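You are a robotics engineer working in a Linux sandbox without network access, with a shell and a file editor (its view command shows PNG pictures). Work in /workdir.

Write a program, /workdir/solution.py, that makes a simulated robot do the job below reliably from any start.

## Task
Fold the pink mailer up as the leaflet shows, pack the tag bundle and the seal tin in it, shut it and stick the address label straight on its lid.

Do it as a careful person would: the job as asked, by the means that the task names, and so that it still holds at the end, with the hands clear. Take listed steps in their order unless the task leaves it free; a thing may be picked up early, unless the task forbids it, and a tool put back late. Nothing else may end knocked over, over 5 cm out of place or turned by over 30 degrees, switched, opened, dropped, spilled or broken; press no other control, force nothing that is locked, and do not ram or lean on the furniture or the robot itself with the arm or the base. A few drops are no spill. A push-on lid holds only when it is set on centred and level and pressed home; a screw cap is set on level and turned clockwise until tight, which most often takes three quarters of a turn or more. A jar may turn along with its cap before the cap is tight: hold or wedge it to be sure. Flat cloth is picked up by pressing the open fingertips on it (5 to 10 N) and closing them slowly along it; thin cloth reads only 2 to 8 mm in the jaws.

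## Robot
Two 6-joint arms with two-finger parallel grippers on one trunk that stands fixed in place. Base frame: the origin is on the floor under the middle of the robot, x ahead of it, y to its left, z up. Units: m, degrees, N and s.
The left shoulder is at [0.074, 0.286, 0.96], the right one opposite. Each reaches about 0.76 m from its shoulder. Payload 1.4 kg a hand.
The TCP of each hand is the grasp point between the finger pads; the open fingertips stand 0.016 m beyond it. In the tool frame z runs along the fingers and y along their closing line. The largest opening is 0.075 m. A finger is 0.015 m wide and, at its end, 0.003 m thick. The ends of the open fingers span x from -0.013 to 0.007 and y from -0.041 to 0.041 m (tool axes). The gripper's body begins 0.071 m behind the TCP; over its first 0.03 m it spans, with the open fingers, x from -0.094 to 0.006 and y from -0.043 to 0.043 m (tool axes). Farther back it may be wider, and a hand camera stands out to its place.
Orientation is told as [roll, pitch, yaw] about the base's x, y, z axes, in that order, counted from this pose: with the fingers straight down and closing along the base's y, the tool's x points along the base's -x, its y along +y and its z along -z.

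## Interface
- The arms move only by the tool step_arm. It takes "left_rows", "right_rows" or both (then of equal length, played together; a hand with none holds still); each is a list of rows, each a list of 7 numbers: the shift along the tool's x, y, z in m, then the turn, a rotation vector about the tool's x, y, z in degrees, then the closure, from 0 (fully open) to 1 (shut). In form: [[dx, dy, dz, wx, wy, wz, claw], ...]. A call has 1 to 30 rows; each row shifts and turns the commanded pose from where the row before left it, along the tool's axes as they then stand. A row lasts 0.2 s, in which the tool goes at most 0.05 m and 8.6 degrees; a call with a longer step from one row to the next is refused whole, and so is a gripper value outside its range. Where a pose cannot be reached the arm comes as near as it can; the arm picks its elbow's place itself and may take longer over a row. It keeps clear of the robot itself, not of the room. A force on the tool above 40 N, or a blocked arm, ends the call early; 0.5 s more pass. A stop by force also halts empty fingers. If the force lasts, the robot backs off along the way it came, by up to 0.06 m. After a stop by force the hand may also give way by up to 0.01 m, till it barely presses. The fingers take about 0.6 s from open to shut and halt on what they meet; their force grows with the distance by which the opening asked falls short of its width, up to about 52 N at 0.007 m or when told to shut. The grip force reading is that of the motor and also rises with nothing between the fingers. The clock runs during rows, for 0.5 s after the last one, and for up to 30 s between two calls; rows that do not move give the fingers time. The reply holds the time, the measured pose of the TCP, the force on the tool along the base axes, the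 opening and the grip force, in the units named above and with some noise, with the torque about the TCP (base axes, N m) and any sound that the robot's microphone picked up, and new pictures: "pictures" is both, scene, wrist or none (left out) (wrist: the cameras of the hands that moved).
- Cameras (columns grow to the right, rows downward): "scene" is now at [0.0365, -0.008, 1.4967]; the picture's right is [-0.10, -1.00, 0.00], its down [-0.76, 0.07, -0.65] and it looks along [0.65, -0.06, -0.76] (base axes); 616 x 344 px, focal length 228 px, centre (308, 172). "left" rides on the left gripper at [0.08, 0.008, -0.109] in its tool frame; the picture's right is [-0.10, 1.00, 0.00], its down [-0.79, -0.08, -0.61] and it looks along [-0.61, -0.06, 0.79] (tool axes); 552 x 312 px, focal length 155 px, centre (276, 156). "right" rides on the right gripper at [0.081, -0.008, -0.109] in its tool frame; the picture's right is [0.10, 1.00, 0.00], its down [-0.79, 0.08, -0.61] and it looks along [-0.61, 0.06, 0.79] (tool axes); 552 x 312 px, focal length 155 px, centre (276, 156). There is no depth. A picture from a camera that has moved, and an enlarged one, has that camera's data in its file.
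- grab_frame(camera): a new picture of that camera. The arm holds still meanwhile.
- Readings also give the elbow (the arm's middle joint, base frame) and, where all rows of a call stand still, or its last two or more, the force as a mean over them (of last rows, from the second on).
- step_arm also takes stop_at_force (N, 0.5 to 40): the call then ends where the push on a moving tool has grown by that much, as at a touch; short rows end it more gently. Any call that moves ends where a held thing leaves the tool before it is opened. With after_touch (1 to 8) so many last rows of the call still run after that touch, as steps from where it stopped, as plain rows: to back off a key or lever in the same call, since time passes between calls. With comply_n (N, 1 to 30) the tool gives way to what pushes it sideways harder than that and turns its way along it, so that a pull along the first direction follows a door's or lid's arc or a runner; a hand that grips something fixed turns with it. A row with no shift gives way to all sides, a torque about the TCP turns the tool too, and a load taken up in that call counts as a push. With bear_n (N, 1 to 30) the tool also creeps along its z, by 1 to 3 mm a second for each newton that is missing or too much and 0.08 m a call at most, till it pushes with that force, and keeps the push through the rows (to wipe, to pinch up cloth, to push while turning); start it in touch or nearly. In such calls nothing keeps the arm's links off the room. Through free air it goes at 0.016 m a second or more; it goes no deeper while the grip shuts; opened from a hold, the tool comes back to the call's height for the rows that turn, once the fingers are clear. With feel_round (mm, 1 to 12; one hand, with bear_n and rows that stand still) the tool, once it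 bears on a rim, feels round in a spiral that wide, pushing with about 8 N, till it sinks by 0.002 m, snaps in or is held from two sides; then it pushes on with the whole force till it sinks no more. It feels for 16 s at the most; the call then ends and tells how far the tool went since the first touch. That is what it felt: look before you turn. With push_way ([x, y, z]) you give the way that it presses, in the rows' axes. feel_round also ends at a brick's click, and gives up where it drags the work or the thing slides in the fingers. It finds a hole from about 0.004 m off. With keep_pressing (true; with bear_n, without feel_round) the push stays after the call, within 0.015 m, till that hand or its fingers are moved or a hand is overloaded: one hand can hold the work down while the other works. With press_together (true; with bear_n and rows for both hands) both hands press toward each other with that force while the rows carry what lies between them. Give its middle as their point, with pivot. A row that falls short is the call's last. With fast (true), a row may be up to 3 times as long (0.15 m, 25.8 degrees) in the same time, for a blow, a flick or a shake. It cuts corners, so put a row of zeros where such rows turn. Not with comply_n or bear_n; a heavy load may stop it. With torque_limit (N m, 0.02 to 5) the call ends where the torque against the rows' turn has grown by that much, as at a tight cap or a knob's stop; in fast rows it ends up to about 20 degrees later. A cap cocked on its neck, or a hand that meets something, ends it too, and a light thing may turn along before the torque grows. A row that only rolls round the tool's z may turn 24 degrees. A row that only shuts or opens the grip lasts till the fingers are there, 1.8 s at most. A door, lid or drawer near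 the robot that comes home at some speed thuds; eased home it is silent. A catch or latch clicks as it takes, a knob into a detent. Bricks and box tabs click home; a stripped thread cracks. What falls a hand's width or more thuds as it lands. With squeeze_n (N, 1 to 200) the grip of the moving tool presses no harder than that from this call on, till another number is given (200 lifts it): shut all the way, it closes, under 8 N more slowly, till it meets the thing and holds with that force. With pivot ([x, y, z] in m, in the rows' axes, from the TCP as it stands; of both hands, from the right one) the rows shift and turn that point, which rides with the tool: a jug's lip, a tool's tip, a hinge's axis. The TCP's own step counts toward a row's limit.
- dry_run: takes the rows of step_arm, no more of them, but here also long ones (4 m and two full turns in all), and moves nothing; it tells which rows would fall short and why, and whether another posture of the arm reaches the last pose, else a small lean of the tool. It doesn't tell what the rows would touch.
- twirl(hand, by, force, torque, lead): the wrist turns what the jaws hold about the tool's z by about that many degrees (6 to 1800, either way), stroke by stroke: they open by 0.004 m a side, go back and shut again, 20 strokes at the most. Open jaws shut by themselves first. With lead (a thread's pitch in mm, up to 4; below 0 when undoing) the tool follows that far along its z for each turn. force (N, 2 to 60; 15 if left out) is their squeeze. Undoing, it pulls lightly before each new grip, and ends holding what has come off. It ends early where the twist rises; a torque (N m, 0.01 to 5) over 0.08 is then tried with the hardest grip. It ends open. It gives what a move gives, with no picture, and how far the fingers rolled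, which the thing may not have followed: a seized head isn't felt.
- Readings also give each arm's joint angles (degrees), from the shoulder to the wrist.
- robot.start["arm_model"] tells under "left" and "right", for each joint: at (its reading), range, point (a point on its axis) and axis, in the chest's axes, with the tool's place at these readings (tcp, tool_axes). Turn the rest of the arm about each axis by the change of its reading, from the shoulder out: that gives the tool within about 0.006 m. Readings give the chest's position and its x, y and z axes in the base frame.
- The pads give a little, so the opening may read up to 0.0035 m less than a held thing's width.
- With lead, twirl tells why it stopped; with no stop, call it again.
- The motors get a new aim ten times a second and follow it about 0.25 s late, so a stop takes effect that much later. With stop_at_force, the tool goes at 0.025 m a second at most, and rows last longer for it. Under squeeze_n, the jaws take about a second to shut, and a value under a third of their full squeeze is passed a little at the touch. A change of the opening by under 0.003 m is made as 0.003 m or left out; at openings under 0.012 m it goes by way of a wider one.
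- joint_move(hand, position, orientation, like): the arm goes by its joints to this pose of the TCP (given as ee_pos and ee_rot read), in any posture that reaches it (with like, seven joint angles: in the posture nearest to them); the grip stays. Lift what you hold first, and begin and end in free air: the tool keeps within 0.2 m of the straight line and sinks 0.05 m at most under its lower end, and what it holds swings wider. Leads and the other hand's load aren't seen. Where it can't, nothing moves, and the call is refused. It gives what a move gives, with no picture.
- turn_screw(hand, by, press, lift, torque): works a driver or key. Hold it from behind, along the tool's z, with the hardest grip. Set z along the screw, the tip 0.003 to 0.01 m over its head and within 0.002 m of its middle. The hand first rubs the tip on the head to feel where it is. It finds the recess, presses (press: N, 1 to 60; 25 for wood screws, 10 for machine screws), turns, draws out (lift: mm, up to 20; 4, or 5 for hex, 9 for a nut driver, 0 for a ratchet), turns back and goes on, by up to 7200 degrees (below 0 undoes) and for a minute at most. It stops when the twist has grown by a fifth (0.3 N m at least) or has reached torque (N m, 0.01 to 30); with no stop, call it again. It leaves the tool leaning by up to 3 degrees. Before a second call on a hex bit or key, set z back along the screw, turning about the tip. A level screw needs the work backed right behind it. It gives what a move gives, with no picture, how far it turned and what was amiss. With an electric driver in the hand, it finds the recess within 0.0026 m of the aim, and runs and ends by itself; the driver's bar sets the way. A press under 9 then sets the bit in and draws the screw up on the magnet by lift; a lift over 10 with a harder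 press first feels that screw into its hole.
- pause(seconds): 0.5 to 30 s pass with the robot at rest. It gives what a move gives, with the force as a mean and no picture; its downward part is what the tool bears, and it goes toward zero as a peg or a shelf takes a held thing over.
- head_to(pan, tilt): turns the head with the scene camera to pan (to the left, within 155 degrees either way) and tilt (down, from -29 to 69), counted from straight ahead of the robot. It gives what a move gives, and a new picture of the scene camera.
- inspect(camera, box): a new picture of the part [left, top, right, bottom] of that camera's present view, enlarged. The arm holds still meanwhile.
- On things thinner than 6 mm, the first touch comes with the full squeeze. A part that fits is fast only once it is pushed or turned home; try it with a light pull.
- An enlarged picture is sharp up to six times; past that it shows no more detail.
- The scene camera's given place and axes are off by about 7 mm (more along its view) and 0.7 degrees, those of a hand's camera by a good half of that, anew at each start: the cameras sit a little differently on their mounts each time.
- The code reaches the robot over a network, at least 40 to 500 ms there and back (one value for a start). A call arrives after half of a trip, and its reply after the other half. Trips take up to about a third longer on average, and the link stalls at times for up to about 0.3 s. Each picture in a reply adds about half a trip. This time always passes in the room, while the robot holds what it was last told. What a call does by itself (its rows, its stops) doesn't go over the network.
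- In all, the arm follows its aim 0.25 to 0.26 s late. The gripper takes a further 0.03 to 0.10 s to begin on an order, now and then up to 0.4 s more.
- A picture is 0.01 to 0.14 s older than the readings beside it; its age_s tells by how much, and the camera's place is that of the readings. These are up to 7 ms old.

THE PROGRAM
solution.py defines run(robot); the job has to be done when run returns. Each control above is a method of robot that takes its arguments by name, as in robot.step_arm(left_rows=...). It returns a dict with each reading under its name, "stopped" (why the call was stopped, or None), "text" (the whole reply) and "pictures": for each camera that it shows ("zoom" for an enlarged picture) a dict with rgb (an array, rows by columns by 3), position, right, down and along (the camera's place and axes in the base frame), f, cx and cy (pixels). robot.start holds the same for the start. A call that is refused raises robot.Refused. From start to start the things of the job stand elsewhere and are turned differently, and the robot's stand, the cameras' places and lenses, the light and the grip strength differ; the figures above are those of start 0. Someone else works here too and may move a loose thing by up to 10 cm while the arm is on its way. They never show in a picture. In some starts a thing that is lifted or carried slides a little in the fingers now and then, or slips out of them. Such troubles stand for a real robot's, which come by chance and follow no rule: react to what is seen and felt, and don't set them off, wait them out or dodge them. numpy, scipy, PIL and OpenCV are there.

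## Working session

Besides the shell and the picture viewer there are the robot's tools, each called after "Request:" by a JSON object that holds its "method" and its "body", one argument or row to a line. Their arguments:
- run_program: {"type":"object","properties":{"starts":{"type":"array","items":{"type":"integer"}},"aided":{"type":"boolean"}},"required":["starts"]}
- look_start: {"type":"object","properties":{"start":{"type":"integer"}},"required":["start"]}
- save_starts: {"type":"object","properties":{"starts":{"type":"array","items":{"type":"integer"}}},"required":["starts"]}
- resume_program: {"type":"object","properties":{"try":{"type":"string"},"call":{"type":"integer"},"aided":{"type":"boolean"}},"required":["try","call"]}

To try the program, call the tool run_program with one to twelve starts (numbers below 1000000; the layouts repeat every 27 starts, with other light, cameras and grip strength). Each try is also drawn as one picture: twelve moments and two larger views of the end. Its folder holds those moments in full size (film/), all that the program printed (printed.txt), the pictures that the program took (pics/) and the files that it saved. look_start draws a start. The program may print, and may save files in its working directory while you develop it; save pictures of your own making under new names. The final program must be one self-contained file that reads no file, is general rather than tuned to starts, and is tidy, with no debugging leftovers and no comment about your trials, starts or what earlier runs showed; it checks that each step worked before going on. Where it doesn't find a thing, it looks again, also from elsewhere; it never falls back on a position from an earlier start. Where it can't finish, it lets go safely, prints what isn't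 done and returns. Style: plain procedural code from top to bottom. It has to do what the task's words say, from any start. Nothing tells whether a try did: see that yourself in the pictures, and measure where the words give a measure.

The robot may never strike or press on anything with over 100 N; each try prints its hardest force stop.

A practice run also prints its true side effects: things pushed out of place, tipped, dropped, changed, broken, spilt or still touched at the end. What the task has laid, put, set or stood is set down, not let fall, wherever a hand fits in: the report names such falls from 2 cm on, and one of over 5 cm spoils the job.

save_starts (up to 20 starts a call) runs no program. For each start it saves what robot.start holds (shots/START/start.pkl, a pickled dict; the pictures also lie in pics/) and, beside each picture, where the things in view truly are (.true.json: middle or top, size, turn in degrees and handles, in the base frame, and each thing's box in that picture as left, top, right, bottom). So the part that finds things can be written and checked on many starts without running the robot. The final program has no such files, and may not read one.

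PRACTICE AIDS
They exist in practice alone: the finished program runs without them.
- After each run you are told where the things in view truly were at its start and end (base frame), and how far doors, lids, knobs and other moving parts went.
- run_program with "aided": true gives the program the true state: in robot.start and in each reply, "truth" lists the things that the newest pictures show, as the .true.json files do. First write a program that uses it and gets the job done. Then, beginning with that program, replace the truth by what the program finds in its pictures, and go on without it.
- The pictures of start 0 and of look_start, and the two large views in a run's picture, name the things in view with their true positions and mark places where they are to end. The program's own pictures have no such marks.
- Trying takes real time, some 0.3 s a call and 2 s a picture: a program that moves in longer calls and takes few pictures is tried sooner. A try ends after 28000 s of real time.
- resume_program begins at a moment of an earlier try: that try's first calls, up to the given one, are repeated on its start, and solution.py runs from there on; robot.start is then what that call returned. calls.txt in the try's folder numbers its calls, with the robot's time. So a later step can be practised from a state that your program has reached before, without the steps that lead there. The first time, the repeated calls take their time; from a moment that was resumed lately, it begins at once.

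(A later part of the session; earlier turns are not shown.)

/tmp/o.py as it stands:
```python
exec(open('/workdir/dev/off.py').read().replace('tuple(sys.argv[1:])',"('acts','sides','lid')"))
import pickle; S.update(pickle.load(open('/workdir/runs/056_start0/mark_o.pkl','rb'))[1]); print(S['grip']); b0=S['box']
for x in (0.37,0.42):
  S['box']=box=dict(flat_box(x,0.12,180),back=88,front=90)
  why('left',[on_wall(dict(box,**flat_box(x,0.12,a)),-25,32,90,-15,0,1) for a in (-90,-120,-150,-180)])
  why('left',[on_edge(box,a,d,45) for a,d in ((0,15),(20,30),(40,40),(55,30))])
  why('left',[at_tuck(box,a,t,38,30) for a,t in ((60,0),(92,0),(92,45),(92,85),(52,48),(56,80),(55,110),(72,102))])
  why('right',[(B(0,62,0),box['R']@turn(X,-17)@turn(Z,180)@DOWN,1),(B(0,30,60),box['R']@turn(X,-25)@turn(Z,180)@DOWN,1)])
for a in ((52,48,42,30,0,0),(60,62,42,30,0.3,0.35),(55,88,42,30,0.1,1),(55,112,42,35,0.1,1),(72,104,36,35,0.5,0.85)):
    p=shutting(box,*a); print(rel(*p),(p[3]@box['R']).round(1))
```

```bash
cd /workdir; sed -n 1,180p src/i_fold.py
```

```text
#= Getting ready
def survey():
    """Find the feeder, the desk's edge and the free room."""
    cam=S['head']=snapshot(); rough=locate('label',cam,(0.55,-0.2,FEEDER_TOP),0.3)
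    S['label']=locate('label',snapshot(rough['p'],0.13),rough['p'],0.02); S['edge']=front_edge(cam); map_desk(cam)
    log_survey(cam)
    if S['label']['score']<0.9: raise RuntimeError('cannot see the label')
def measure():
    """Learn the flaws of the arms and cameras from views of the flat blank."""
    for _ in range(3):
        rest_head(S['box']); before=S['box']; views=[]
        for hand in HANDS:
            for stance in sorted(viewpoints(hand,spot(before,'base',0,40),10),key=lambda stance:joints(hand,*stance[:2])[5]): travel(hand,stance,0.05); views.append(hand_view(hand))
            park(hand)
        look()
        if np.linalg.norm(S['box']['p']-before['p'])>0.004: continue
        flaws,S['box'],count=flaws_from(views,before); log_flaws(views,before,flaws,count)
        if count>=6 and rest_head(S['box']): break
    else: raise RuntimeError('could not measure the arms against the mailer')
    for hand in HANDS: S[hand]['flaws']=flaws[hand]
    survey(); look()
def get_ready():
    """Clear the view, find the mailer, and measure on it where both arms see it well."""
    S['box']=dict(lying_at(0.45,0.1,-90),**dict.fromkeys(CREASES,0)); S['head flaw']=(np.zeros(6),Z); park()
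    S['reply']=S['robot'].head_to(pan=0,tilt=58); S['head']=snapshot(); S['box']=find_mailer(S['box'],S['head']); survey(); measure()
    if np.linalg.norm(spot(S['box'],'base',0,40)-shoulder('right'))>0.7:
        goal=edge_station(); insist('slide the blank nearer',lambda:off_goal(goal)[0]<4,nudge,goal,tries=10); measure()
#= Sliding the mailer on the desk
def planar(points): return points[...,0]+1j*points[...,1]
def footprint():
    """The rim of the flat or the folded mailer, its outward directions, and points all over it."""
    if S['locked']: return planar(BORDER[OWNER==0]),planar(OUTWARD[OWNER==0]),planar(POINTS['base'])
    return planar(BORDER),planar(OUTWARD),planar(np.concatenate(list(POINTS.values())))
def shoves():
    """Pushes on the mailer's rim, each with the pole that it turns the mailer about, and how far."""
    point,outward,solid=footprint(); centre=solid.mean(); radius=np.abs(solid-centre).mean()
    free=np.abs((point+0.016*outward)[:,None]-solid).min(1)>0.0148
    if S['locked']: free&=np.abs(point[:,None]-planar(PANELS['base']['outline'])).min(1)>0.014
    choices=np.broadcast_arrays(point[free][1::3,None,None],outward[free][1::3,None,None],np.radians([-16,0,16])[:,None],np.array([0.007,0.014,0.026,0.045,0.07,0.1]))
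    point,outward,slant,length=(a.ravel() for a in choices); force=-outward*np.exp(1j*slant)
    spin=(np.conj(point-centre)*force).imag/radius**2+1e-6; pole=centre+1j*force/spin
    return point,outward,pole,np.sign(spin)*length/np.abs(point-pole)
def misplacement(place,facing,goal,rim):
    """How far the mailer is from a goal (place, facing, slack), 1 being near, and how tight it lies."""
    rim=place[...,None]+facing[...,None]*rim; tight=np.maximum(0,0.025-space(rim)).max(-1); off=(place-goal[0])/goal[1]; slack=goal[2]
    if S['locked']: tight=tight+np.maximum(0,S['edge'][1]+0.005-(rim/planar(S['edge'][0])).real).max(-1)
    return np.sqrt((off.real/slack[0])**2+(off.imag/slack[1])**2+(np.angle(facing/goal[1])/slack[2])**2)+tight*200,tight
def edge_station():
    """Where the blank's front wall juts over the desk's edge and its sides lie free."""
    inward=planar(S['edge'][0]); places=inward*(S['edge'][1]+0.06+1j*np.arange(0.11,0.26,0.01))
    tight=np.maximum(0,0.035-space(places[:,None]-1j*inward*planar(BORDER))).max(1)
    return places[np.argmin(tight*5+np.abs(places.imag-0.13))],-1j*inward,(0.025,0.008,0.07)
def off_goal(goal): return misplacement(planar(S['box']['p']),planar(S['box']['R'][:,0]),goal,footprint()[0])
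def plan_stroke(hand,points,things):
    """The shut fingertips' way through these points."""
    axes=leanings((0,22,42),6); lowest=(CORNERS@axes[:,2].T).min(0)[:,None]*Z
    costs=np.max([trouble(hand,point-lowest,axes,1,things) for point in (points[0],points[0]+0.04*Z,points[-1])],0)/2+1-axes[:,2,2]**2; k=costs.argmin()
    return costs[k],(hand,points-lowest[k],axes[k])
def stroke(hand,tips,R,most=4):
    down=0*Z if S['locked'] else -Z; end=tips[-1]-(0.014 if S['locked'] else 0.006)*unit(tips[-1]-tips[-2]); way=[(b,R,1,1.5*unit(b-a)+2*down) for a,b in zip(tips,tips[1:])]
    travel(hand,(tips[0]+0.04*Z,R,1)); go(hand,(tips[0]+0.006*Z,R,1)); settle(hand)
    go(hand,[(tips[0],R,1,down*k/2) for k in range(5)],step=0.003); follow(hand,way[:1]+way+way[-1:]*4,most)
    log_lag(hand,'nudge')
    go(hand,[(end,R,1,down),(end+0.04*Z,R,1)])
def under_board(box): return 0 if S['locked'] else on_board(card(box)[:,:3],-0.004).sum()
def swing_clear():
    """Pin the blank under a finger, and turn it about that to draw it out from under the board."""
    box=S['box']; pivot=spot(box,'base',95,0,0.75)
    def swung(angle): return dict(box,p=pivot+turn(Z,angle)@(box['p']-pivot),R=turn(Z,angle)@box['R'])
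    angle=3+min(range(0,22,3),key=lambda angle:under_board(swung(angle))); states=[swung(part) for part in np.linspace(0,angle,6)]
    points=np.array([spot(box,'base',-185,66,-0.75)]+[spot(state,'base',-185,55,-0.75) for state in states])
    pushing=affordable(plan_stroke('left',points,thinned(S['room'])),'swing the blank clear')
    hold('right',affordable(plan_press('right',[pivot],np.r_[sweep('left',[(tip,pushing[2],1) for tip in pushing[1]]),S['room']]),'pin the blank'),22)
    stroke(*pushing,8); back_off('right'); S['maybe']=[box]; S['box']=states[-1]
def nudge(goal):
    """Push the mailer once by its rim, looking two pushes ahead."""
    if under_board(S['box'])>6: return swing_clear()
    box=S['box']; place,facing=planar(box['p']),planar(box['R'][:,0]); now,tight=off_goal(goal); height,wide=(0.044,0.008) if S['locked'] else (0,0)
    point,outward,pole,angle=shoves(); rim=np.unique(point)[::2]; spin=np.exp(1j*angle); shift=pole*(1-spin); room=thinned(S['room']); options=[]
    places,facings=place+facing*shift,facing*spin; after,tighter=misplacement(places,facings,goal,rim)
    first=np.argsort(after+1000*np.maximum(0,tighter-max(tight,0.01)))[:200]; onward=places[first,None]+facings[first,None]*shift,facings[first,None]*spin
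    second=np.argsort(misplacement(*onward,goal,rim[:1])[0],1)[:,:40]; later=misplacement(*(np.take_along_axis(a,second,1) for a in onward),goal,rim)[0].min(1)
    for i,cost in sorted(zip(first,np.minimum(after[first],0.75*later+0.25*after[first]+0.3)),key=lambda pair:pair[1]):
        if cost>cheapest(options)[0]: break
        line=place+facing*np.r_[point[i]+(0.014+2*wide)*outward[i],pole[i]+(point[i]+(0.004+wide/2)*outward[i]-pole[i])*np.exp(1j*angle[i]*np.linspace(0,1,5))]
        points=np.c_[line.real,line.imag,np.full(6,DESK+height)]
        if space(line).min()<0.012 or inside_edge(points).min()<0.012: continue
        more,pushing=cheapest([plan_stroke(hand,points,room) for hand in HANDS])
        if more<4: options.append((cost+more,(i,pushing)))
    i,pushing=affordable(cheapest(options),'push the mailer',np.inf if options else 0)
    log('nudge',pushing[0],'now %.1f'%now,np.round(point[i]*1000),'to',np.round(places[i]*1000),np.degrees(np.angle(facings[i])).round())
    stroke(*pushing); box.update(lying_at(places[i].real,places[i].imag,np.degrees(np.angle(facings[i]))))
#= Raising the back and the front wall
def over_edge(flat,tilt): return tipped(flat,-tilt,-inside_edge(flat['p']))
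def see_tilted(flat):
    """Where the blank that is tilted over the desk's edge would lie if it were level, and its tilt."""
    cam=snapshot(*middle_of(flat,S['head'])); rough=max(range(0,36,2),key=lambda tilt:likeness(over_edge(flat,tilt),cam))
    def make(x): return over_edge(slid(flat,*x[:3]),x[3]),cam
    fits=[fit(make,[0,0,0,rough+more],[0.01,0.01,4,8],(16,12,8,5,3))[0] for more in (-4,0,4)]; x=max(fits,key=lambda x:likeness(*make(x)))
    log('tilted',x*[1e3,1e3,1,1]); log_picture(cam,'seesaw',make(x)[0])
    return slid(flat,*x[:3]),x[3]
def seesaw(flat,stance):
    """Press the jutting front wall down, on an arc round the desk's edge, until the lid has risen."""
    lever=-inside_edge(stance[0]); angle=16; hover('right',stance,0.006); go('right',stance,step=0.003)
    for _ in range(4):
        inward,down=direction(angle)*[-lever,lever]+[lever,0]
        go('right',(stance[0]+(inward+0.15*down)*S['edge'][0]-down*Z,stance[1],1,-1.5*Z),step=0.003,hold=2); flat,tilt=see_tilted(flat)
        log_lag('right','seesaw')
        if tilt>=17: return flat,tilt
        angle+=min(8,21-tilt)
    raise RuntimeError('the blank did not tilt over the edge')
def wing_grip(slant): return 'left wing',np.array([-0.098,0.182,0]),turn(Z,slant)@turn(Y,-90)@turn(Z,90)@DOWN
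def wing_states(flat,tilt,goal,bend,top):
    """The blank held by its wing: drawn from the edge to its goal, and with its back wall raised."""
    flat=dict(flat,**{'left wing':bend}); goal=dict(flat,p=goal['p'],R=goal['R']); path=[on_the_way(flat,goal,share) for share in (0,0.3,0.6,1)]
    drawn=[tipped(state,-angle,-min(0.113,inside_edge(state['p']))) for state,angle in zip(path,np.linspace(tilt,13,4))]
    return drawn,[dict(goal,back=angle) for angle in np.linspace(20,top,4)]
def on_the_way(a,b,share): return dict(b,**dict(zip('pR',between((a['p'],a['R']),(b['p'],b['R']),share))))
def plan_wing(flat,tilt):
    room=thinned(S['room']); options=[]
    for goal in [station(0.39,0.13,yaw) for yaw in (-80,-90,-68)]:
        tight=400*crowding(goal)
        for slant,bend,top in [(slant,bend,top) for slant in (0,8,16,26) for bend in (20,26,33) for top in (75,65,55)]:
            grip=wing_grip(slant); drawn,arc=wing_states(flat,tilt,goal,bend,top); entry=entry_of(over_edge(flat,tilt),grip,**{'left wing':bend})
            cost=worst('left',entry+[gripping(state,grip) for state in drawn+arc],room)+tight+bend/15+(75-top)/5
            options.append((cost,(grip,entry,drawn,arc)))
    return cheapest(options)
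def lift_lid():
    """Tilt the blank over the desk's edge, pinch a wing, draw it back and lift the lid by that."""
    goal=edge_station(); insist("slide the blank to the desk's edge",lambda:off_goal(goal)[0]<1.3,nudge,goal,tries=14)
    flat=S['box']; entry=affordable(plan_wing(flat,20),'pinch the wing')[1]
    things=np.r_[sweep('left',entry),raised(card(over_edge(flat,21))),S['room']]; inside=1000*inside_edge(flat['p'])
    points=[spot(flat,'base',x,max(-103,-inside-lever),0.75) for lever in (36,30,24) for x in (20,50,-30)]
    pressing=affordable(plan_press('right',points,things,(0,18,32,40,48,55)),'tilt the blank',40)
    flat,tilt=seesaw(flat,pressing); grip,entry,drawn,arc=affordable(plan_wing(flat,tilt),'pinch the wing'); S['box']=over_edge(flat,tilt)
    take('left',grip,entry); log_peek(); go('right',(pressing[0]+0.008*Z,pressing[1],1),step=0.004); back_off('right'); park('right')
    carry('left',drawn+arc[:1]); look(others=[flat],tilt=3); seen=level(S['box'])
    arc=[dict(state,p=seen['p'],R=seen['R']) for state in arc]; grip=S['left']['grip']=grip_at(arc[0],'left wing',S['left']['goal'])
    things=np.concatenate([sweep('left',[gripping(state,grip) for state in arc]),S['room']]+[raised(card(state)) for state in arc])
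    hold('right',affordable(plan_hold('right',[(50,-15),(70,-25),(110,-15)],things),'hold the blank'),height=0.015)
    carry('left',arc[1:],hold=20); log_peek(); carry('left',[dict(arc[0],back=springs_back_to(arc[-1]['back'])+4)]); release('left'); back_off('right')
def bend_back(spots,top):
    """Hold the blank down and push its back wall over to this angle, by the lid."""
    box=S['box']; box.update({'left wing':0,'back':box['back']+min(0,box['lid'])*0.7,'lid':max(0,box['lid'])}); low=dict(box,back=max(18,box['back']-6))
    top+=np.clip(springs_back_to(top)+3-box['back'],0,7)*(box['back']>72); things=np.r_[taken_by('left',plan_fold('left',low,'back',spots,top)[1]),raised(card(box))]
    holding=affordable(plan_hold('right',[(60,-25),(110,-15),(130,0),(150,0),(170,0)],things),'hold the mailer')
    plan=affordable(plan_fold('left',low,'back',spots,top,sweep('right',[holding])),'bend the back wall over',40)
    hold('right',holding,20); enter('left',plan); bend('left',plan,1.5 if top<135 else 3); box['back']=springs_back_to(top); back_off('right')
def toward_hinge(box):
    """Far out on the lid while the push is level; near its crease, to spare that, once it is downward."""
    return np.interp(box['back'],[108,142],[208,120])
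def crowding(box):
    """By how much the mailer, or the left hand that is to raise its lid, is too near to other things."""
    balls=card(box); low=balls[balls[:,2]<BOARD_TOP+0.005]; apart=cdist(np.r_[balls[:,:3],[spot(box,'base',-190,170,90)]],S['room'][:,:3])-S['room'][:,3]
    return max(0,0.03-space(planar(low)).min(),0.02-apart.min(),(0.11-apart[-1].min())/2*(box['back']<66))
def station(x,y,yaw,**angles):
    """The mailer at a place near (x, y) that leaves it on the desk and clear of other things."""
    states=[dict(S['box'],**lying_at(max(x+dx,S['edge'][1]+0.07),y+dy,yaw),**angles) for dx in (0,-0.015,-0.03,-0.045) for dy in np.arange(-0.05,0.12,0.01)]
    return min(states,key=lambda state:5*crowding(state)+np.hypot(*(state['p'][:2]-[x,y])))
def home(): return station(0.39,0.13,-80)
def lies_near(goal,reach,swing): return np.linalg.norm(S['box']['p']-goal['p'])<reach and abs(wrapped(heading(S['box']['R'])-heading(goal['R'])))<swing
def shift_to(goal):
    """Take the open mailer by its front wall as far toward the goal as one grip allows."""
    rest=S['box']['front']; box=dict(S['box'],front=max(rest,80)); goal=dict(box,p=goal['p'],R=goal['R']); options=[]
    for share in (1,0.6,0.35):
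        states=[on_the_way(box,goal,part) for part in np.linspace(0,share,5)]
        for hand in HANDS:
            cost,grip=plan_grip(hand,[-25,25],states,S['room'],(-15,0,15,35)); options.append((cost+(1-share)*8,(hand,grip,states)))
    hand,grip,states=affordable(cheapest(options),'move the mailer',40); grip_wall(hand,grip)
    carry(hand,[dict(state,p=state['p']+0.004*Z) for state in states]+states[-1:]); release(hand); S['box']['front']=rest
def bring_to(goal,reach=0.04,swing=11):
    if S['box']['front']>30: insist('move the mailer into place',lambda:lies_near(goal,reach,swing),shift_to,goal)
def at_home(action,*arguments):
    bring_to(station(0.395,0.14,-86)); action(*arguments)
def tip_onto_lid():
    flat=S['box']; top=flat['back']-8; states=[flat]+[tipped(flat,tilt,back=top) for tilt in np.linspace(0,top,5)[1:]]
    plan=affordable(plan_push('left','back',[('lid',x,y) for y in (190,160) for x in (-40,0)],states,[0,0.03,0.03,0.03,0.25],4,-1),'tip the mailer')
    enter('left',plan); S['maybe']=[flat]; S['box']=states[-1]
    go('left',plan['way'][:-1],step=0.015); go('left',plan['way'][-1:],step=0.004); go('left',plan['leave'],step=0.015); park()
    look('back',others=[tipped(flat,top+more,back=top+more) for more in (-8,8)],tilt=5)
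```

```bash
cd /workdir; sed -n 181,345p src/i_fold.py; cat dev/b.py; cat dev/tags.py
```

```text
def raise_front():
    """Tip the mailer onto its lid, pinch the front wall, and keep that upright while setting it down."""
    if tilt_of(S['box'])<20: tip_onto_lid()
    now=S['box']; flat=level(now); options=[]
    if tilt_of(now)<20: S['box']=flat; raise RuntimeError('the mailer did not stay tipped')
    S['box']=flat; goal=home(); S['box']=now
    _,y,z=(spot(now,'front',0,-113.3)-flat['p'])@flat['R']*1000; tilt=np.arcsin(np.clip((z-57)/112,0,1))
    def over(box,grip,y,z,claw): return spot(box,'base',grip[0],y,z),box['R']@turn(Y,grip[1])@turn(Z,grip[2])@DOWN,claw
    path=[on_the_way(flat,goal,share) for share in (0.2,0.6,0.9,1)]
    for grip in [(x,lean,roll) for x in (45,-45) for lean in (0,15,30,45) for roll in (0,180)]:
        way=[over(flat,grip,y+13,z+25,0.3),over(flat,grip,y+13,z-28,0.3),over(flat,grip,y+13,z-28,1)]
        way+=[over(box,grip,56-112*np.cos(t),112*np.sin(t)+29,1) for box,t in zip(path,np.linspace(tilt,0,4))]+[over(goal,grip,-56,29,0.3),over(goal,grip,-62,85,0.3)]
        options.append((worst('right',way,around('right'))+grip[1]/60+(grip[0]<0)/2,(grip,way)))
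    grip,way=affordable(cheapest(options),'pinch the front wall')
    travel('right',way[0]); go('right',way[1]); settle('right'); S['right']['grip']=grip; go('right',way[2],hold=2); log('opening',opening('right')); log_peek()
    go('right',way[3:7],step=0.012,hold=20); log_peek(); go('right',way[7],hold=2); S['right']['grip']=None; go('right',way[8]); S['box']=dict(goal,front=48)
#= The ears
def fold_back_ear(name):
    box=S['box']; hand=name.split()[0]; s=-SIDE[hand]; other=OTHER[hand]; held=dict(box,back=min(box['back'],73)); spots=[(name,s*120,75)]
    things=np.r_[taken_by(hand,plan_fold(hand,held,name,spots,148)[1]),raised(card(held,all_but('back',*branch('lid'))))]
    prop=affordable(plan_prop(other,[-s*10,-s*30,-s*50],80,things),'prop the back wall',45)
    plan=affordable(plan_fold(hand,held,name,spots,148,sweep(other,[prop])),'fold the '+name)
    hold(other,narrowed(prop,0.45),14); go(other,[(*narrowed(prop,claw),-14*Z) for claw in np.linspace(0.45,0,5)[1:]]); S['box']=held
    enter(hand,plan); bend(hand,plan); held[name]=86; park(hand)
    go(other,(*narrowed(prop,0.45),-5*Z)); back_off(other)
def fold_front_ear(name):
    box=S['box']; hand=name.split()[0]; s=-SIDE[hand]; other=OTHER[hand]; held=dict(box,front=80); spots=[(name,s*120,-85)]
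    things=np.r_[taken_by(hand,plan_fold(hand,held,name,spots,142)[1]),raised(card(box,branch('back')))]
    grip=affordable(plan_grip(other,[s*20,-s*25,-s*40],[held,dict(box,front=90)],things),'hold the front wall')
    plan=affordable(plan_fold(hand,held,name,spots,142,sweep(other,[gripping(held,grip)])),'fold the '+name)
    grip_wall(other,grip); carry(other,[held],12); enter(hand,plan); bend(hand,plan); S['box'][name]=86; park(hand)
    release(other); S['box']['front']=max(box['front'],55)
def fold_flap(name):
    """Hold the tray, whose walls stand firm by now, and bend an ear or a wing over."""
    box=S['box']; hand=name.split()[0]; s=-SIDE[hand]; other=OTHER[hand]; top=151+5*(box[name]>80) if 'wing' in name else 146
    spots=[(name,s*x,y) for x,y in {'wing':[(114,158),(111,152)],'back':[(120,75),(114,80)],'front':[(120,-85),(114,-85)]}[name.split()[1]]]
    things=np.r_[taken_by(hand,plan_fold(hand,box,name,spots,top)[1]),raised(card(box,branch('lid')))]
    grip=affordable(cheapest([plan_grip(other,[-s*20,-s*35],[box],things,(0,15,25,35)),plan_side_grip(other,[box],things)]),'hold the mailer',45)
    plan=affordable(plan_fold(hand,box,name,spots,top,sweep(other,[gripping(box,grip)])),'fold the '+name)
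    grip_wall(other,grip); carry(other,[box],14); enter(hand,plan); bend(hand,plan); S['box'][name]=90; park(hand); release(other)
def set_ear(hand,end):
    name='%s %s ear'%(hand,end); action=fold_flap if S['locked'] else fold_back_ear if end=='back' else fold_front_ear
    set_flap(name,58,80,action,[name]+['front']*(action is fold_front_ear))
def plan_ear_grip(hand,upright,things):
    """A grip on a back ear by which the back wall can be kept upright."""
    name=hand+' back ear'; box=S['box']; near=np.r_[raised(card(box,all_but(name))),S['room']]; things=thinned(things); options=[]
    for lean,roll in [(lean,roll) for lean in (25,32,39,46,53) for roll in (90,-90)]:
        grip=grip_at(upright,name,(spot(upright,name,-112*SIDE[hand],84),upright['R']@turn(X,lean)@turn(Z,roll)@DOWN))
        options.append((2*worst(hand,entry_of(box,grip,back=84),near,0.018)+worst(hand,[gripping(upright,grip)],things)+lean/60,grip))
    return cheapest(options)
def lean_lid_back():
    """Bend the lid away from the tray, so that its wings cannot catch the rising sides."""
    box=S['box']; upright=dict(box,back=90); states=[dict(upright,lid=angle) for angle in np.linspace(box['lid']+8,-54,5)]; options=[]
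    for hand,other in OTHER.items():
        cost,grip=plan_ear_grip(other,upright,np.r_[raised(card(states[0],all_but(other+' back ear'))),S['room']])
        spots=[('lid',-SIDE[hand]*x,y) for y in (205,180) for x in (55,25)]
        more,plan=plan_push(hand,'lid',spots,states,[0,0.1,0.16,0.16,0.16],1,-1,sweep(other,[gripping(upright,grip)])); options.append((cost+more,(hand,other,grip,plan)))
    hand,other,grip,plan=affordable(cheapest(options),'lean the lid back',40)
    take(other,grip,entry_of(box,grip,back=84)); carry(other,[upright],5); carry(other,[upright],14)
    enter(hand,plan); bend(hand,plan,1.5); S['box'].update(back=86,lid=-22); park(hand); release(other)
#= The side walls
def direction(angle): return np.array([np.cos(np.radians(angle)),np.sin(np.radians(angle))])
def straddle(box,s,upper,lean,width,push,y=-11):
    """Jaws across side s, given by the upper or inner fingertip's (x, z) and their width in mm."""
    middle=upper+direction(-lean)*width/2
    return spot(box,'base',s*middle[0],y,middle[1]),box['R']@turn(Y,s*lean)@turn(X,29)@turn(Z,90)@DOWN,closure(width/1000),box['R']@[s*push[0],0,push[1]]
def raising(box,s,k):
    """The k-th of seven stances that lift a side from underneath."""
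    angle,out,width=((14,38,0),(26,38,0),(40,38,0),(52,36,0),(64,30,30),(77,24,45),(90,20,45))[k]; normal=direction(angle+90)
    return straddle(box,s,[85.8,0]+direction(angle)*(63+out)-normal*3,55,width,normal*1.9,np.interp(angle,[14,52],[-30,-11]))
def rolling(box,s):
    """One finger stays outside the wall while the other rolls the lining over the ears."""
    way=[]
    for angle in (115,140,165,190):
        normal=direction(angle+90); way.append(straddle(box,s,[85.8,58.7]+direction(angle)*24-normal,55,45,np.minimum(normal*6,[-2,9])))
    return way
def locking(box,s):
    """Crease the rim, take the lining down inside, and pinch and rock it until its tabs click."""
    stations=[(53,53,20,(-2,-14)),(35,36,34,(0,-5)),(15,31,44,(0,-2)),(-4,28,48,(0,-1)),(-4,14,49,(0,0)),(-4,0,50,(0,0)),(3,7,50,(0,0)),(8,7,50,(0,0)),(8,0,50,(0,-2)),(0,0,50,(0,-2))]; way=[]
    for lean,ajar,depth,push in stations:
        upper=[80.4,59]-depth*direction(90-ajar); way.append(straddle(box,s,upper,lean,max(5,(87-upper[0])/direction(lean)[0])+8*(lean>50),push))
    return way
def lifted(box):
    """The mailer held up for a finger to get under a side: only its front, while it is limp."""
    return dict(box,p=box['p']+0.04*Z) if S['locked'] else tipped(box,22,front=68)
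def side_ways(hand,start,end):
    """The mailer's states and the hand's stances, from under the side to half way up."""
    s=-SIDE[hand]; states=[dict(on_the_way(start,end,share),front=88 if S['locked'] else 78) for share in (0,0.1,0.4,0.7,1)]
    way=[raising(state,s,k) for k,state in enumerate(states)]; tip,R=way[0][:2]
    return states,[(tip+start['R']@[s*x,0,z],R,1) for x,z in ((0.042,0.03),(0.042,-0.012),(0,-0.012),(0,0))],way
def side_station(hand):
    """Where to lift the mailer for a finger to get under a side, and where to close that side."""
    s=-SIDE[hand]; room=thinned(S['room']); options=[]
    for y,yaw in [(y,yaw) for y in (0.15,0.17,0.2,0.23) for yaw in (-90,-82,-98)]:
        end=dict(station(0.385,y,yaw,**{hand+' wall':50}),front=90,**{hand+' wall':S['box'][hand+' wall']}); cost=worst(hand,[raising(end,s,k) for k in (3,5,6)]+rolling(end,s)+locking(end,s),room)+abs(yaw+90)/20+abs(y-0.15)*20
        for aside,up in [(aside,up) for aside in (0,0.04,0.08) for up in (0,0.04,0.08)[:3 if S['locked'] else 1]]:
            start=dict(end,p=end['p']+[0,-SIDE[hand]*aside,up]); _,entry,way=side_ways(hand,start,end)
            options.append((cost+worst(hand,entry+way,room)+10*(aside+up),(start,end)))
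    return affordable(cheapest(options),'close the %s side'%hand)
def raise_side(hand,start,end):
    """Lift the gripped mailer, get a finger under its side and bend that up while setting it down."""
    s=-SIDE[hand]; other=OTHER[hand]; box=S['box']; states,entry,way=side_ways(hand,start,end)
    if S['locked']: carry(other,[dict(box,p=box['p']+0.02*Z),lifted(start)])
    else: carry(other,[dict(box,front=80),dict(start,front=80),tipped(start,12,front=68),lifted(start)])
    log_peek(); travel(hand,entry[0]); go(hand,entry[1:],step=0.012); carry(other,states[:1],0 if S['locked'] else 6)
    move({hand:way,other:[(*gripping(state,S[other]['grip']),-6*Z*(state['p'][2]<DESK+0.002)) for state in states]},step=0.012); carry(other,[end],14)
    follow(hand,[raising(end,s,5),raising(end,s,6)],3); go(hand,[raising(end,s,k)[:3] for k in (5,4,3,2)]); S['box'][hand+' wall']=50; back_off(hand)
def push_upright(hand):
    box=S['box']; states=[dict(box,back=angle) for angle in np.linspace(box['back']-5,98,3)]
    plan=affordable(plan_push(hand,'back',[('lid',-SIDE[hand]*65,y) for y in (165,145,200)],states,[0,0.04,0.08],0,things=around(hand)),'push the back wall upright')
    enter(hand,plan); go(hand,plan['way'],step=0.012,hold=15); log_peek(); go(hand,plan['leave']); box['back']=85
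def meeting(box,hand):
    """The way from outside a half raised side to where its lining lies over the ears."""
    s=-SIDE[hand]
    if box[hand+' rim']+box[hand+' lining']>40: way=[straddle(box,s,np.array([x,26])-70*direction(-55),55,70,(push,0)) for x,push in ((135,0),(105,-1),(88,-2))]+rolling(box,s)[2:]
    else: way=[raising(box,s,k) for k in range(int(np.clip(box[hand+' wall']/13-1.7,0,4)),7)]+rolling(box,s)
    return [drawn_back(way[0],0.05),way[0][:3]],way[1:]
def mark_closed(hand):
    S['box'].update(dict.fromkeys(side_parts(hand),90),front=88,back=88); S['locked']|={'front','back',*side_parts(hand)}
def lock_side(hand):
    """Roll the lining over the ears and rock it until its tabs click into the base."""
    box=S['box']; S['heard']=''; entry,way=meeting(box,hand); travel(hand,entry[0]); go(hand,entry[1]); settle(hand); follow(hand,way,3); log_peek()
    way=locking(box,-SIDE[hand]); rock=[(way[6:8],0.025,2),(way[8],0.025,3),(way[9],0.025,2)]
    lay=[(way[0],0.008,12),(way[1:4],0.008,1),(way[4:6],0.002,3),*rock,*rock]; rise=[([stance[:3] for stance in way[4:0:-1]],0.008,0)]
    for part,step,rest in lay+2*(rise+lay):
        if 'click' in S['heard']: break
        go(hand,part,step=step,hold=rest)
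        if rest==12: log_peek()
    log('heard',S['heard']); go(hand,(None,None,None),hold=2); log_peek(); box.update(dict.fromkeys(side_parts(hand),90),front=88,back=88)
    if 'click' in S['heard']: mark_closed(hand)
    go(hand,(None,None,closure(opening(hand)+0.02)),hold=3); go(hand,(S[hand]['goal'][0]+[0,0.01*SIDE[hand],0.064],None,None))
def stays_closed(hand):
    """Whether a side that no hand holds stands closed; if its tabs are out, it springs open."""
    parts=side_parts(hand); sprung=dict(S['box'],**dict(zip(parts,(50,42,60,80,80))),front=88 if S['locked'] else 52)
    look(*parts[:3],others=[sprung]); wall,rim,lining=(S['box'][n] for n in parts[:3])
    return wall>80 and wall+rim+lining>255
def close_side(hand):
    s=-SIDE[hand]; other=OTHER[hand]; wall,rim=side_parts(hand)[:2]
    for end in ('back','front') if S['box'][wall]<25 else (): set_ear(hand,end)
    start,end=side_station(hand); states=[lifted(start)]+side_ways(hand,start,end)[0]+[end]
    things=np.r_[sweep(hand,[raising(end,s,4)]+rolling(end,s)+locking(end,s)),S['room']]
    grip_wall(other,affordable(plan_side_grip(other,states,things) if S['locked'] else plan_grip(other,[-s*20,-s*30,-s*40],states,things),'hold the mailer',40))
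    if S['box'][wall]<25: raise_side(hand,start,end)
    else: carry(other,[dict(S['box'],front=85),dict(end,front=85),end]); carry(other,[end],14)
    park(hand); look(wall,rim,others=[dict(S['box'],**{wall:3,rim:angle}) for angle in (0,45)])
    if S['box'][wall]<25:
        # An ear that stands out keeps the wall down, so that the rim bends instead.
        S['box'].update({ear:min(S['box'][ear],74) for ear in side_parts(hand)[3:] if S['box'][rim]>15}); raise RuntimeError('the side did not rise')
    if not S['locked']: push_upright(hand)
    lock_side(hand); park(hand); release(other); park(other)
    if wall not in S['locked'] and stays_closed(hand): mark_closed(hand)
def fold_up():
    step('ready',get_ready)
    step('back',insist,'lift the lid',bent('back',17),lift_lid,moved=['back'])
    step('half',insist,'raise the back wall',bent('back',42),bend_back,[('tuck',-55,235),('lid',-68,212)],108,moved=['back'])
    step('front',insist,'raise the front wall',bent('front',30),raise_front,moved=['front','back'])
    step('over',insist,'stand the back wall up',bent('back',84),at_home,bend_back,[('lid',-66,toward_hinge)],152,moved=['back','lid'])
    for hand in ('right','left'): step('b'+hand,set_ear,hand,'back')
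    step('lean',insist,'lean the lid back',lambda:S['box']['lid']<-9,at_home,lean_lid_back,moved=['back','lid'])
    for hand in ('right','left'): step('f'+hand,set_ear,hand,'front')
    for hand in HANDS: step('s'+hand,insist,'close the %s side'%hand,lambda:hand+' wall' in S['locked'],close_side,hand,moved=side_parts(hand)[:3])
import sys,base64,pickle,glob,zlib,numpy as np
src=''.join(open(p).read() for p in sorted(glob.glob('/workdir/src/*.py')))+open('/workdir/dev/hooks.py').read()
for a in sys.argv[1:]:
    if a.endswith('.pkl'):
        n,tag,st=pickle.load(open(a,'rb')); print(a.split('/')[1],'resume at call',n); st['head']={k:st['head'][k] for k in ('p','R','f','centre')}
        st['packed']=set(st['packed']); st.setdefault('goods',{})
        for h in ('left','right'): st[h].pop('lens',0); st[h].setdefault('load',None)
        src+='BLOBS.append(%r)\n'%base64.b64encode(zlib.compress(pickle.dumps((n,tag,st))))
    elif a.endswith('.py'): src+=open(a).read()
    else: k,v=a.split('='); src+='DEV[%r]=%r\n'%(k,int(v) if v.isdigit() else v)
open('/workdir/solution.py','w').write(src); compile(src,'solution.py','exec')
exec(open('/workdir/dev/o.py').read())
def log_sight(*a): pass
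import sys
if len(sys.argv)>1: exec(open(sys.argv[1]).read())
rows=[]
for f in sorted(glob.glob('/workdir/runs/09[36]*/sight*.pkl')):
    d=pickle.load(open(f,'rb')); T={t['name']:t for t in d['truth']}
    if d['name']!='tag bundle' or 'tag bundle' not in T or d['cam']['f']>300: continue
    t=np.array(T['tag bundle']['centre']); cam=prepared(d['cam']); S.update(label=d['label'],box=d['box'])
    if is_inside(t) or not (0<project(cam,t)[0]<cam['rgb'].shape[1] and 0<project(cam,t)[1]<cam['rgb'].shape[0]): continue
    a=sight('tag bundle',cam,t,0.13); err=np.linalg.norm((a['p']-t)[:2])
    # best rival, with the bundle painted out
    rgb=np.array(cam['rgb']); cv2.fillConvexPoly(rgb,cv2.convexHull(project(cam,placed(dict(p=a['p'] if err<0.03 else t,R=turn(Z,T['tag bundle']['yaw'])),block((-48,48),(-30,30),(0,17)))).astype('i4')),0)
    b=sight('tag bundle',dict(cam,rgb=rgb),t,0.13)
    rows.append((f.split('/')[-2][2:]+'/'+f[-7:-4],a['score'],err*1000,wrapped(heading(a['R'])-T['tag bundle']['yaw'],180),b['score']))
R=np.array([r[1:] for r in rows]); print(len(R),'score',np.percentile(R[:,0],[0,5,25,50]).round(2),'yaw err',np.percentile(abs(R[:,2]),[50,90,100]).round(1),'rival',np.percentile(R[:,3],[50,90,100]).round(2))
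for r in rows:
    if r[1]<0.7 or r[2]>25 or r[4]>0.5: print('%s %.2f err %.0f yaw %.0f rival %.2f'%r)
```

```bash
cd /workdir; cat dev/hooks.py; cat dev/o.py; cat dev/ed.py; sed -n 1,60p src/d_see.py
```

```text
import pickle,base64,time,os,traceback,sys
from PIL import Image
np.set_printoptions(precision=3,suppress=True,linewidth=190)
BLOBS=[]
DEV=dict(n=0,pic=0,skip=None,stop=None,truth=[],t=time.time())
def log(*a):
    with open('log.txt','a') as f: print('[%d]'%DEV['n'],*a,file=f)
def log_if(c,*a):
    if c: log(*a)
class Counted:
    def __init__(s,robot): s._r=robot; s.start=robot.start; s.Refused=robot.Refused
    def __getattr__(s,name):
        def call(**kw):
            r=getattr(s._r,name)(**kw); DEV['n']+=1
            if isinstance(r,dict):
                if 'truth' in r and r.get('pictures'): DEV['truth']=r['truth']
                for l in r['text'].split('\n'):
                    if 'heard' in l: log('  SOUND',l)
                open('raw.txt','a').write('[%d] F %s %s %s\n'%(DEV['n'],[int(np.linalg.norm(r[h+'_ft_force'])) for h in HANDS if h+'_ft_force' in r],name,[l[:150] for l in r['text'].split('\n') if not re.match('(left|right|chest|head|t:)',l)]))
                if r.get('stopped'): log('  stopped:',r['stopped'][:90])
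            return r
        return call
SHORT={n:''.join(w[0] for w in n.split()).upper() if ' ' in n else n for n in CREASES}; SHORT.update({'left wing':'LG','right wing':'RG'})
TN={'front':'front wall','back':'back wall','lid':'lid','tuck':'tuck flap'}
for w in HANDS: TN.update({w+' front ear':w+' front ear',w+' back ear':w+' back ear',w+' wall':w+' outer wall',w+' rim':w+' wall top',w+' lining':w+' inner wall',w+' wing':w+' lid wing'})
def true_parts():
    T={t['name'].replace('pink mailer ',''):t for t in DEV['truth']}; m=T.get('pink mailer')
    if m and 'back wall' not in T and m['tilt']<3:
        kids=[n for n in ('left back ear','right back ear') if n in T]
        if kids:
            b=dict(lying_at(*m['centre'][:2],m['yaw']),**dict.fromkeys(CREASES,0)); b.update({n:T[n]['now'] for n in kids})
            def off(a): return sum((spot(dict(b,back=a),n,(109.4 if 'right' in n else -109.4),85.3)[2]-T[n]['centre'][2])**2+((spot(dict(b,back=a),n,(109.4 if 'right' in n else -109.4),85.3)-T[n]['centre'])@b['R'][:,1])**2 for n in kids)
            T['back wall']=dict(now=min(range(0,180),key=off)+0.01)
    return T
def true_text(box=None):
    T=true_parts(); s=''
    if 'pink mailer' in T: m=T['pink mailer']; s+='T(%d %d %d %d t%d) '%(*[round(1000*v) for v in m['centre']],m['yaw'],m['tilt'])
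    for n in CREASES:
        t=T[TN[n]]['now'] if TN[n] in T else None; e=box[n] if box else None
        if (n in S['locked'] and box) or max(abs(t or 0),abs(e or 0))<3: continue
        s+=' %s %s'%(SHORT[n],'?' if t is None else '%.0f'%t)+('' if e is None or (t is not None and abs(e-t)<3.5) else '/%.0f'%e)
    return s
def save(im,tag):
    DEV['pic']+=1; Image.fromarray(np.ascontiguousarray(im)).save('v%03d_%03d_%s.jpg'%(DEV['n'],DEV['pic'],tag),quality=88)
def light(cam): return {k:cam[k] for k in ('p','R','f','centre','rgb','robot') if k in cam}
def log_picture(cam,tag,box=None):
    im=np.array(cam['rgb'])
    if box:
        for u in visible_borders(box,cam)[1][::2]: cv2.circle(im,tuple(np.round(u).astype(int)),1,(0,255,0),-1)
    save(im,tag)
    if tag!='look': log('   ',tag,true_text())
def log_look(cam,guesses,ranges,tilt,quality):
    b=S['box']; log('  look (%d %d %d t%d) %.2f'%(*(b['p'][:2]*1000).round(),round(heading(b['R'])),round(tilt_of(b)),quality['share']),true_text(b)); log_picture(cam,'look',b)
    pickle.dump(dict(cam=light(cam),guesses=guesses,ranges=ranges,tilt=tilt,locked=set(S['locked']),truth=DEV['truth'],box=b),open('look%03d.pkl'%DEV['n'],'wb'))
def log_peek(tag='peek'):
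    if DEV.get('peek',1): log_picture(snapshot(S['box']['p']+0.05*Z,0.15),tag)
def log_lag(hand,tag): log('    %s %s lag'%(tag,hand),(lag(hand)@S['box']['R']*1000).round().astype(int),'push %.1f'%np.linalg.norm(S[hand]['push']))
def log_survey(cam):
    T=true_parts(); L=S['label']; t=T.get('address label'); log('survey label',L['p'][:2],round(heading(L['R'])),'%.2f'%L['score'],t and (t['centre'][:2],t['yaw']),'edge',S['edge'][0][1].round(3),S['edge'][1].round(3))
    if S['left']['flaws'] is not USUAL_FLAWS:
        im=np.array(cam['rgb']); z=snapshot(placed(L,np.array([0,-0.08,-0.04])),0.16); pickle.dump(dict(cam=light(cam),zoom=light(z),truth=DEV['truth'],box=S['box'],label=L),open('survey.pkl','wb'))
        for u in project(cam,S['room'][:,:3]): cv2.circle(im,tuple(np.round(u).astype(int)),1,(255,0,0),-1)
        cv2.line(im,*[tuple(project(cam,S['edge'][0]*S['edge'][1]+np.cross(Z,S['edge'][0])*y+Z*DESK).astype(int)) for y in (-0.3,0.4)],(0,255,255)); save(im,'room')
def log_sight(name,cam,thing):
    t=true_parts().get(name); log('  sight',name,(thing['p']*1000).round(),round(heading(thing['R'])),'%.2f'%thing['score'],t and ((np.array(t['centre'])*1000).round(),t['yaw'],t['tilt']))
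    im=np.array(cam['rgb'])
    for u in project(cam,goods_balls(name,thing)[:,:3]-0.012*Z) if name in GOODS else project(cam,placed(thing,block((-30,0,30),(-42.5,0,42.5),[0]))): cv2.circle(im,tuple(np.round(np.clip(u,-999,9999)).astype(int)),1,(255,0,0),-1)
    save(im,'sight'); pickle.dump(dict(cam=light(cam),name=name,thing=thing,truth=DEV['truth'],label=S['label'],box=S['box']),open('sight%03d.pkl'%DEV['n'],'wb'))
def log_label(tag):
    cam=snapshot(S['box']['p']+0.06*Z,0.11); save(cam['rgb'],tag); T=true_parts(); t,m=T.get('address label'),T.get('pink mailer')
    if t and m: log('  LABEL',tag,((np.array(t['centre'])-m['centre'])@turn(Z,m['yaw'])*1000).round(),'yaw',wrapped(t['yaw']-m['yaw'],180),'tilt',t['tilt'],t.get('foot_top_z'))
def log_flaws(views,before,flaws,count):
    log('flaws',count,flaws['left'][10:13]*1000,flaws['right'][10:13]*1000); pickle.dump(dict(views=[dict(v,cam=light(v['cam'])) for v in views],box=before),open('views.pkl','wb'))
def step(tag,action,*a,**k):
    if DEV['skip']:
        if DEV['skip']!=tag: return
        DEV['skip']=None
    st={k:v for k,v in S.items() if k not in('robot','reply')}; st['reply']={k:v for k,v in S['reply'].items() if k not in ('pictures','truth')}
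    pickle.dump((DEV['n'],tag,st),open('mark_%s.pkl'%tag,'wb')); log('#### %s  t=%.0f real=%.0f'%(tag,S['reply'].get('t',0),time.time()-DEV['t']))
    if DEV['stop']==tag: raise KeyboardInterrupt
    action(*a,**k)
def run(robot):
    robot=Counted(robot)
    if BLOBS:
        import zlib
        DEV['n'],DEV['skip'],st=min((pickle.loads(zlib.decompress(base64.b64decode(b))) for b in BLOBS),key=lambda b:abs(b[2]['reply'].get('t',0)-robot.start.get('t',0))+sum(np.abs(np.subtract(b[2]['reply'][h+'_joint angles'],robot.start.get(h+'_joint angles',0))).sum() for h in HANDS)*('left_joint angles' in robot.start)); log('resumed',st['reply'].get('t'),robot.start.get('t')); S.update(st,robot=robot); S.setdefault('seen',True); S['head']['rgb']=np.zeros((344,616,3),'u1')
    else: begin(robot)
    try: globals().get('experiment',dev_job)(); log('FINISHED real=%.0f'%(time.time()-DEV['t']))
    except KeyboardInterrupt: log('HALT')
    except Exception: log('FAILED',traceback.format_exc()[-(90 if 'could not' in traceback.format_exc()[-90:] else 700):])
    if DEV.get('away',1): robot.head_to(pan=150,tilt=-25)
def dev_job():
    for f in ('fold_up','pack_up','shut_up','label_up'):
        if f in globals(): globals()[f]()
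_insist=insist
def insist(what,done,action,*a,**k):
    if DEV.get('once',1) and 'slide' not in what and 'turn' not in what and 'place' not in what: k['tries']=DEV.get('once',1)
    _insist(what,done,action,*a,**k)
import sys,time,pickle,glob,json,os
from PIL import Image
for p in sorted(glob.glob('/workdir/src/*.py')): exec(compile(open(p).read(),p,'exec'))
np.set_printoptions(precision=3,suppress=True,linewidth=190)
log=print
def mark(*a): pass
def draw(box,cam,k=1):
    im=cv2.resize(np.ascontiguousarray(cam['rgb']),None,fx=k,fy=k,interpolation=cv2.INTER_CUBIC)
    for u in visible_borders(box,cam)[1]: cv2.circle(im,tuple(np.round((u+0.5)*k-0.5).astype(int)),1,(0,255,0),-1)
    return im
def sheet(ims,cols,path='/tmp/m.png',scale=1):
    ims=list(ims); ims+=[ims[0]*0]*(-len(ims)%cols); im=np.vstack([np.hstack(ims[k:k+cols]) for k in range(0,len(ims),cols)]); Image.fromarray(cv2.resize(im,None,fx=scale,fy=scale,interpolation=cv2.INTER_AREA)).save(path)
def why(hand,way,things=None):
    print('  reach',[int(reachable(hand,*p[:2])) for p in way]); print('  head',[int(1000*headroom(hand,*p[:3])) for p in way])
    if things is not None: print('  gap',[int(1000*gap(hand,*p[:3],things[k] if isinstance(things,list) else things)) for k,p in enumerate(way)])
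    k=np.argmin([reachable(hand,*p[:2]) for p in way]); print('  worst q',k,joints(hand,way[k][0]-way[k][1]@TIP,way[k][1]))
def log_if(*a): pass
def restore(f):
    n,tag,st=pickle.load(open(f,'rb')); S.update(st)
def rel(p,R,*_): return '(%d,%d,%d l%d,%d x%d,%d,%d)'%(*((p-S['box']['p'])@S['box']['R']*1000),*(-R[:,2]@S['box']['R']*10)[:2].round(),*(R[:,0]@S['box']['R']*10).round())
def pic(f):
    j=json.load(open(f[:-4]+'.json')); j['rgb']=np.array(Image.open(f).convert('RGB')); return camera(j)
def sub(f,a,b):
    p='/workdir/src/'+f; s=open(p).read(); assert s.count(a)==1,(f,a[:50],s.count(a)); open(p,'w').write(s.replace(a,b))
def redef(f,name,text):
    import re
    p='/workdir/src/'+f; s=open(p).read(); m=re.search(r'^def %s\(.*?(?=^\S|\Z)'%name,s,re.S|re.M); assert m,name
    open(p,'w').write(s[:m.start()]+text.lstrip('\n')+s[m.end():])
#= Fitting the mailer to a picture
def camera(picture):
    axes=Rotation.from_matrix(np.array([picture['right'],picture['down'],picture['along']]).T).as_matrix()
    return dict(p=np.array(picture['position'],float),R=axes,f=picture['f'],centre=np.array([picture['cx'],picture['cy']])-0.5,rgb=picture['rgb'])
def shifted(cam,change,about):
    """The camera moved by change[:3] and turned by change[3:] about a point."""
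    R=rotation(change[3:6])
    return dict(cam,R=R@cam['R'],p=about+R@(cam['p']-about)+change[:3])
def project(cam,points):
    local=(points-cam['p'])@cam['R']
    return cam['centre']+cam['f']*local[...,:2]/np.maximum(local[...,2:],1e-3)
def blur(image,sigma): return cv2.GaussianBlur(image,(0,0),sigma)
def tints(rgb):
    """Red and blue against green, less the cast that shows on the wood, and the brightness."""
    r,g,b=cv2.split(blur(rgb.astype('f4'),0.7)); red,blue,light=(r-g)/(r+g+20),(b-g)/(b+g+20),(r+g+b)/3
    wood=(red-blue>0.28)&(red+blue<0)&(light>55); cast=float(np.median((red+blue)[wood]))/2+0.043 if wood.mean()>0.02 else 0
    return red-cast,blue-cast,light
def lines(image,floor):
    """Edges as doubled-angle vectors, so that both flanks of a thin line add up."""
    dy,dx=np.gradient(image)
    return np.dstack([dx*dx-dy*dy,2*dx*dy])/(dx*dx+dy*dy+floor**2)[...,None]
def prepared(cam):
    """The camera with its picture sorted into pink card, wood, edges and what the robot hides."""
    red,blue,light=tints(cam['rgb']); magenta=np.clip(red+blue,-0.12,0.16)
    pink=ramp(magenta,0.02,0.08)*ramp(red,0.01,0.05)*ramp(light,15,30)
    wood=ramp(red-blue,0.14,0.24)*ramp(-magenta,-0.02,0.02)*ramp(light,35,55)
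    near=cv2.dilate(blur(pink,1),np.ones((7,7)))[...,None]; edges=(lines(np.log(light+15),0.045)+lines(pink,0.15))*near
    robot=cv2.morphologyEx((cam.get('robot',0)*(pink+wood<0.4)).astype('u1'),cv2.MORPH_OPEN,np.ones((3,3)))
    return dict(cam,pink=pink,wood=wood,magenta=magenta,edges=blur(edges,0.8),wide_edges=blur(edges,2)*1.5,worth=(pink-0.25-0.75*wood)*(1-robot),hidden=cv2.dilate(robot,np.ones((7,7))))
def silhouette(placed,cam,shrink=1):
    mask=np.zeros(np.array(cam['rgb'].shape[:2])//shrink,'u1')
    for name,(R,p) in placed.items():
        corners=PANELS[name]['outline']@R.T+p
        if ((corners-cam['p'])@cam['R'][:,2]).min()>0.01: cv2.fillPoly(mask,[np.round(((project(cam,corners)+0.5)/shrink-0.5)*16).astype('i4')],1,shift=4)
    return mask
def border_points(box,cam):
    """The panels' rotations and shifts, and their borders on the faces toward the camera."""
    R,p=map(np.array,zip(*frames(box).values())); facing=R[:,:,2]*np.sign(np.sum(R[:,:,2]*(cam['p']-p),1))[:,None]
    return R,p,np.einsum('nij,nj->ni',R[OWNER],BORDER)+(p+facing*CARD/2)[OWNER]
def visible_borders(box,cam):
    """The border points that show as edges: indices, pixels, outward normals, length in pixels."""
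    R,p,points=border_points(box,cam); eye=np.einsum('kji,kj->ki',R,cam['p']-p)[:,None]; rays=(points-cam['p'])@R
    share=-eye[...,2]/(rays[...,2]+1e-9); hidden=((share>0)&(share<0.9985)&(panel_at(eye+share[...,None]*rays)==np.arange(len(R))[:,None])).any(0)
    uv=project(cam,points); outward=np.einsum('nij,nj->ni',R[OWNER],OUTWARD)
    along=project(cam,points+0.001*np.cross(R[OWNER,:,2],outward))-uv; length=np.linalg.norm(along,axis=1)+1e-9
    normal=along[:,::-1]*[1,-1]/length[:,None]; normal*=np.sign(np.sum(normal*(project(cam,points+0.001*outward)-uv),1))[:,None]
    smooth=(BEYOND>=0)&(np.sum(R[OWNER,:,2]*R[BEYOND,:,2],1)>0.9); height,width=cam['pink'].shape
    inside=(uv>4).all(1)&(uv<[width-5,height-5]).all(1)&((points-cam['p'])@cam['R'][:,2]>0.03)
    i=np.flatnonzero(inside&~hidden&~smooth); i=i[cam['hidden'][tuple(uv[i,::-1].astype(int).T)]==0]
    return i,uv[i],normal[i],length[i]*np.where(BEYOND[i]<0,6,3)
def edge_strength(edges,uv,normal):
    pixel=np.round(uv).astype(int); found=edges[np.clip(pixel[...,1],0,len(edges)-1),np.clip(pixel[...,0],0,edges.shape[1]-1)]
    return found[...,0]*(normal[...,0]**2-normal[...,1]**2)+found[...,1]*2*normal[...,0]*normal[...,1]
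def likeness(box,cam):
    """How well a state of the mailer explains the picture's pink area and edges."""
    _,uv,normal,length=visible_borders(box,cam); cell=tuple((uv[:,::-1]/2).astype(int).T)
    # Borders that fall on one another share the edge that they lie on.
    crowd=np.zeros(np.array(cam['pink'].shape)//2,'f4'); np.add.at(crowd,cell,length); length=length/np.maximum(1,blur(crowd,1.6)[cell]*2)
    return length@(np.minimum(edge_strength(cam['wide_edges'],uv,normal),0.7)-0.22)+0.12*cv2.sumElems(silhouette(frames(box),cam)*cam['worth'])[0]
def matches(box,cam,reach,inner):
```

```bash
cd /workdir; time python3 dev/tags.py; ls runs | tail -15; ls runs/096*36*/ | head -50
```

```text
30 score [0.27 0.42 0.65 0.76] yaw err [ 2.   3.5 72. ] rival [0.35 0.48 0.69]
3_start15/415 0.63 err 10 yaw 2 rival 0.20
3_start4/490 0.76 err 8 yaw -2 rival 0.54
6_start28/515 0.55 err 9 yaw 0 rival 0.18
6_start32/491 0.60 err 23 yaw -0 rival 0.17
6_start35/441 0.94 err 12 yaw 2 rival 0.69
6_start36/505 0.31 err 97 yaw -52 rival 0.31
6_start36/525 0.27 err 50 yaw -72 rival 0.25
6_start37/400 0.67 err 12 yaw 3 rival 0.35
6_start37/405 0.63 err 2 yaw 3 rival 0.41
6_start45/401 0.65 err 17 yaw -3 rival 0.22
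6_start46/479 0.57 err 16 yaw 4 rival 0.22
6_start47/493 0.68 err 15 yaw -2 rival 0.30
6_start47/498 0.75 err 8 yaw 4 rival 0.59
6_start50/428 0.83 err 30 yaw -3 rival 0.37
093_start7
094_start16
095_start15
096_start28
096_start30
096_start32
096_start33
096_start35
096_start36
096_start37
096_start41
096_start45
096_start46
096_start47
096_start50
calls.txt
film
film.png
log.txt
look070.pkl
look075.pkl
look087.pkl
look100.pkl
look114.pkl
look125.pkl
look137.pkl
look149.pkl
look161.pkl
look178.pkl
look194.pkl
look211.pkl
look219.pkl
look231.pkl
look251.pkl
look261.pkl
look280.pkl
look299.pkl
look309.pkl
look329.pkl
look349.pkl
look367.pkl
look386.pkl
look402.pkl
look438.pkl
look454.pkl
look490.pkl
look510.pkl
look526.pkl
look544.pkl
mark_back.pkl
mark_bleft.pkl
mark_bright.pkl
mark_fleft.pkl
mark_fright.pkl
mark_front.pkl
mark_half.pkl
mark_lean.pkl
mark_over.pkl
mark_ready.pkl
mark_sleft.pkl
mark_sright.pkl
mark_tag.pkl
pics
printed.txt
raw.txt
real	0m5.646s
user	0m5.744s
sys	0m0.088s
```

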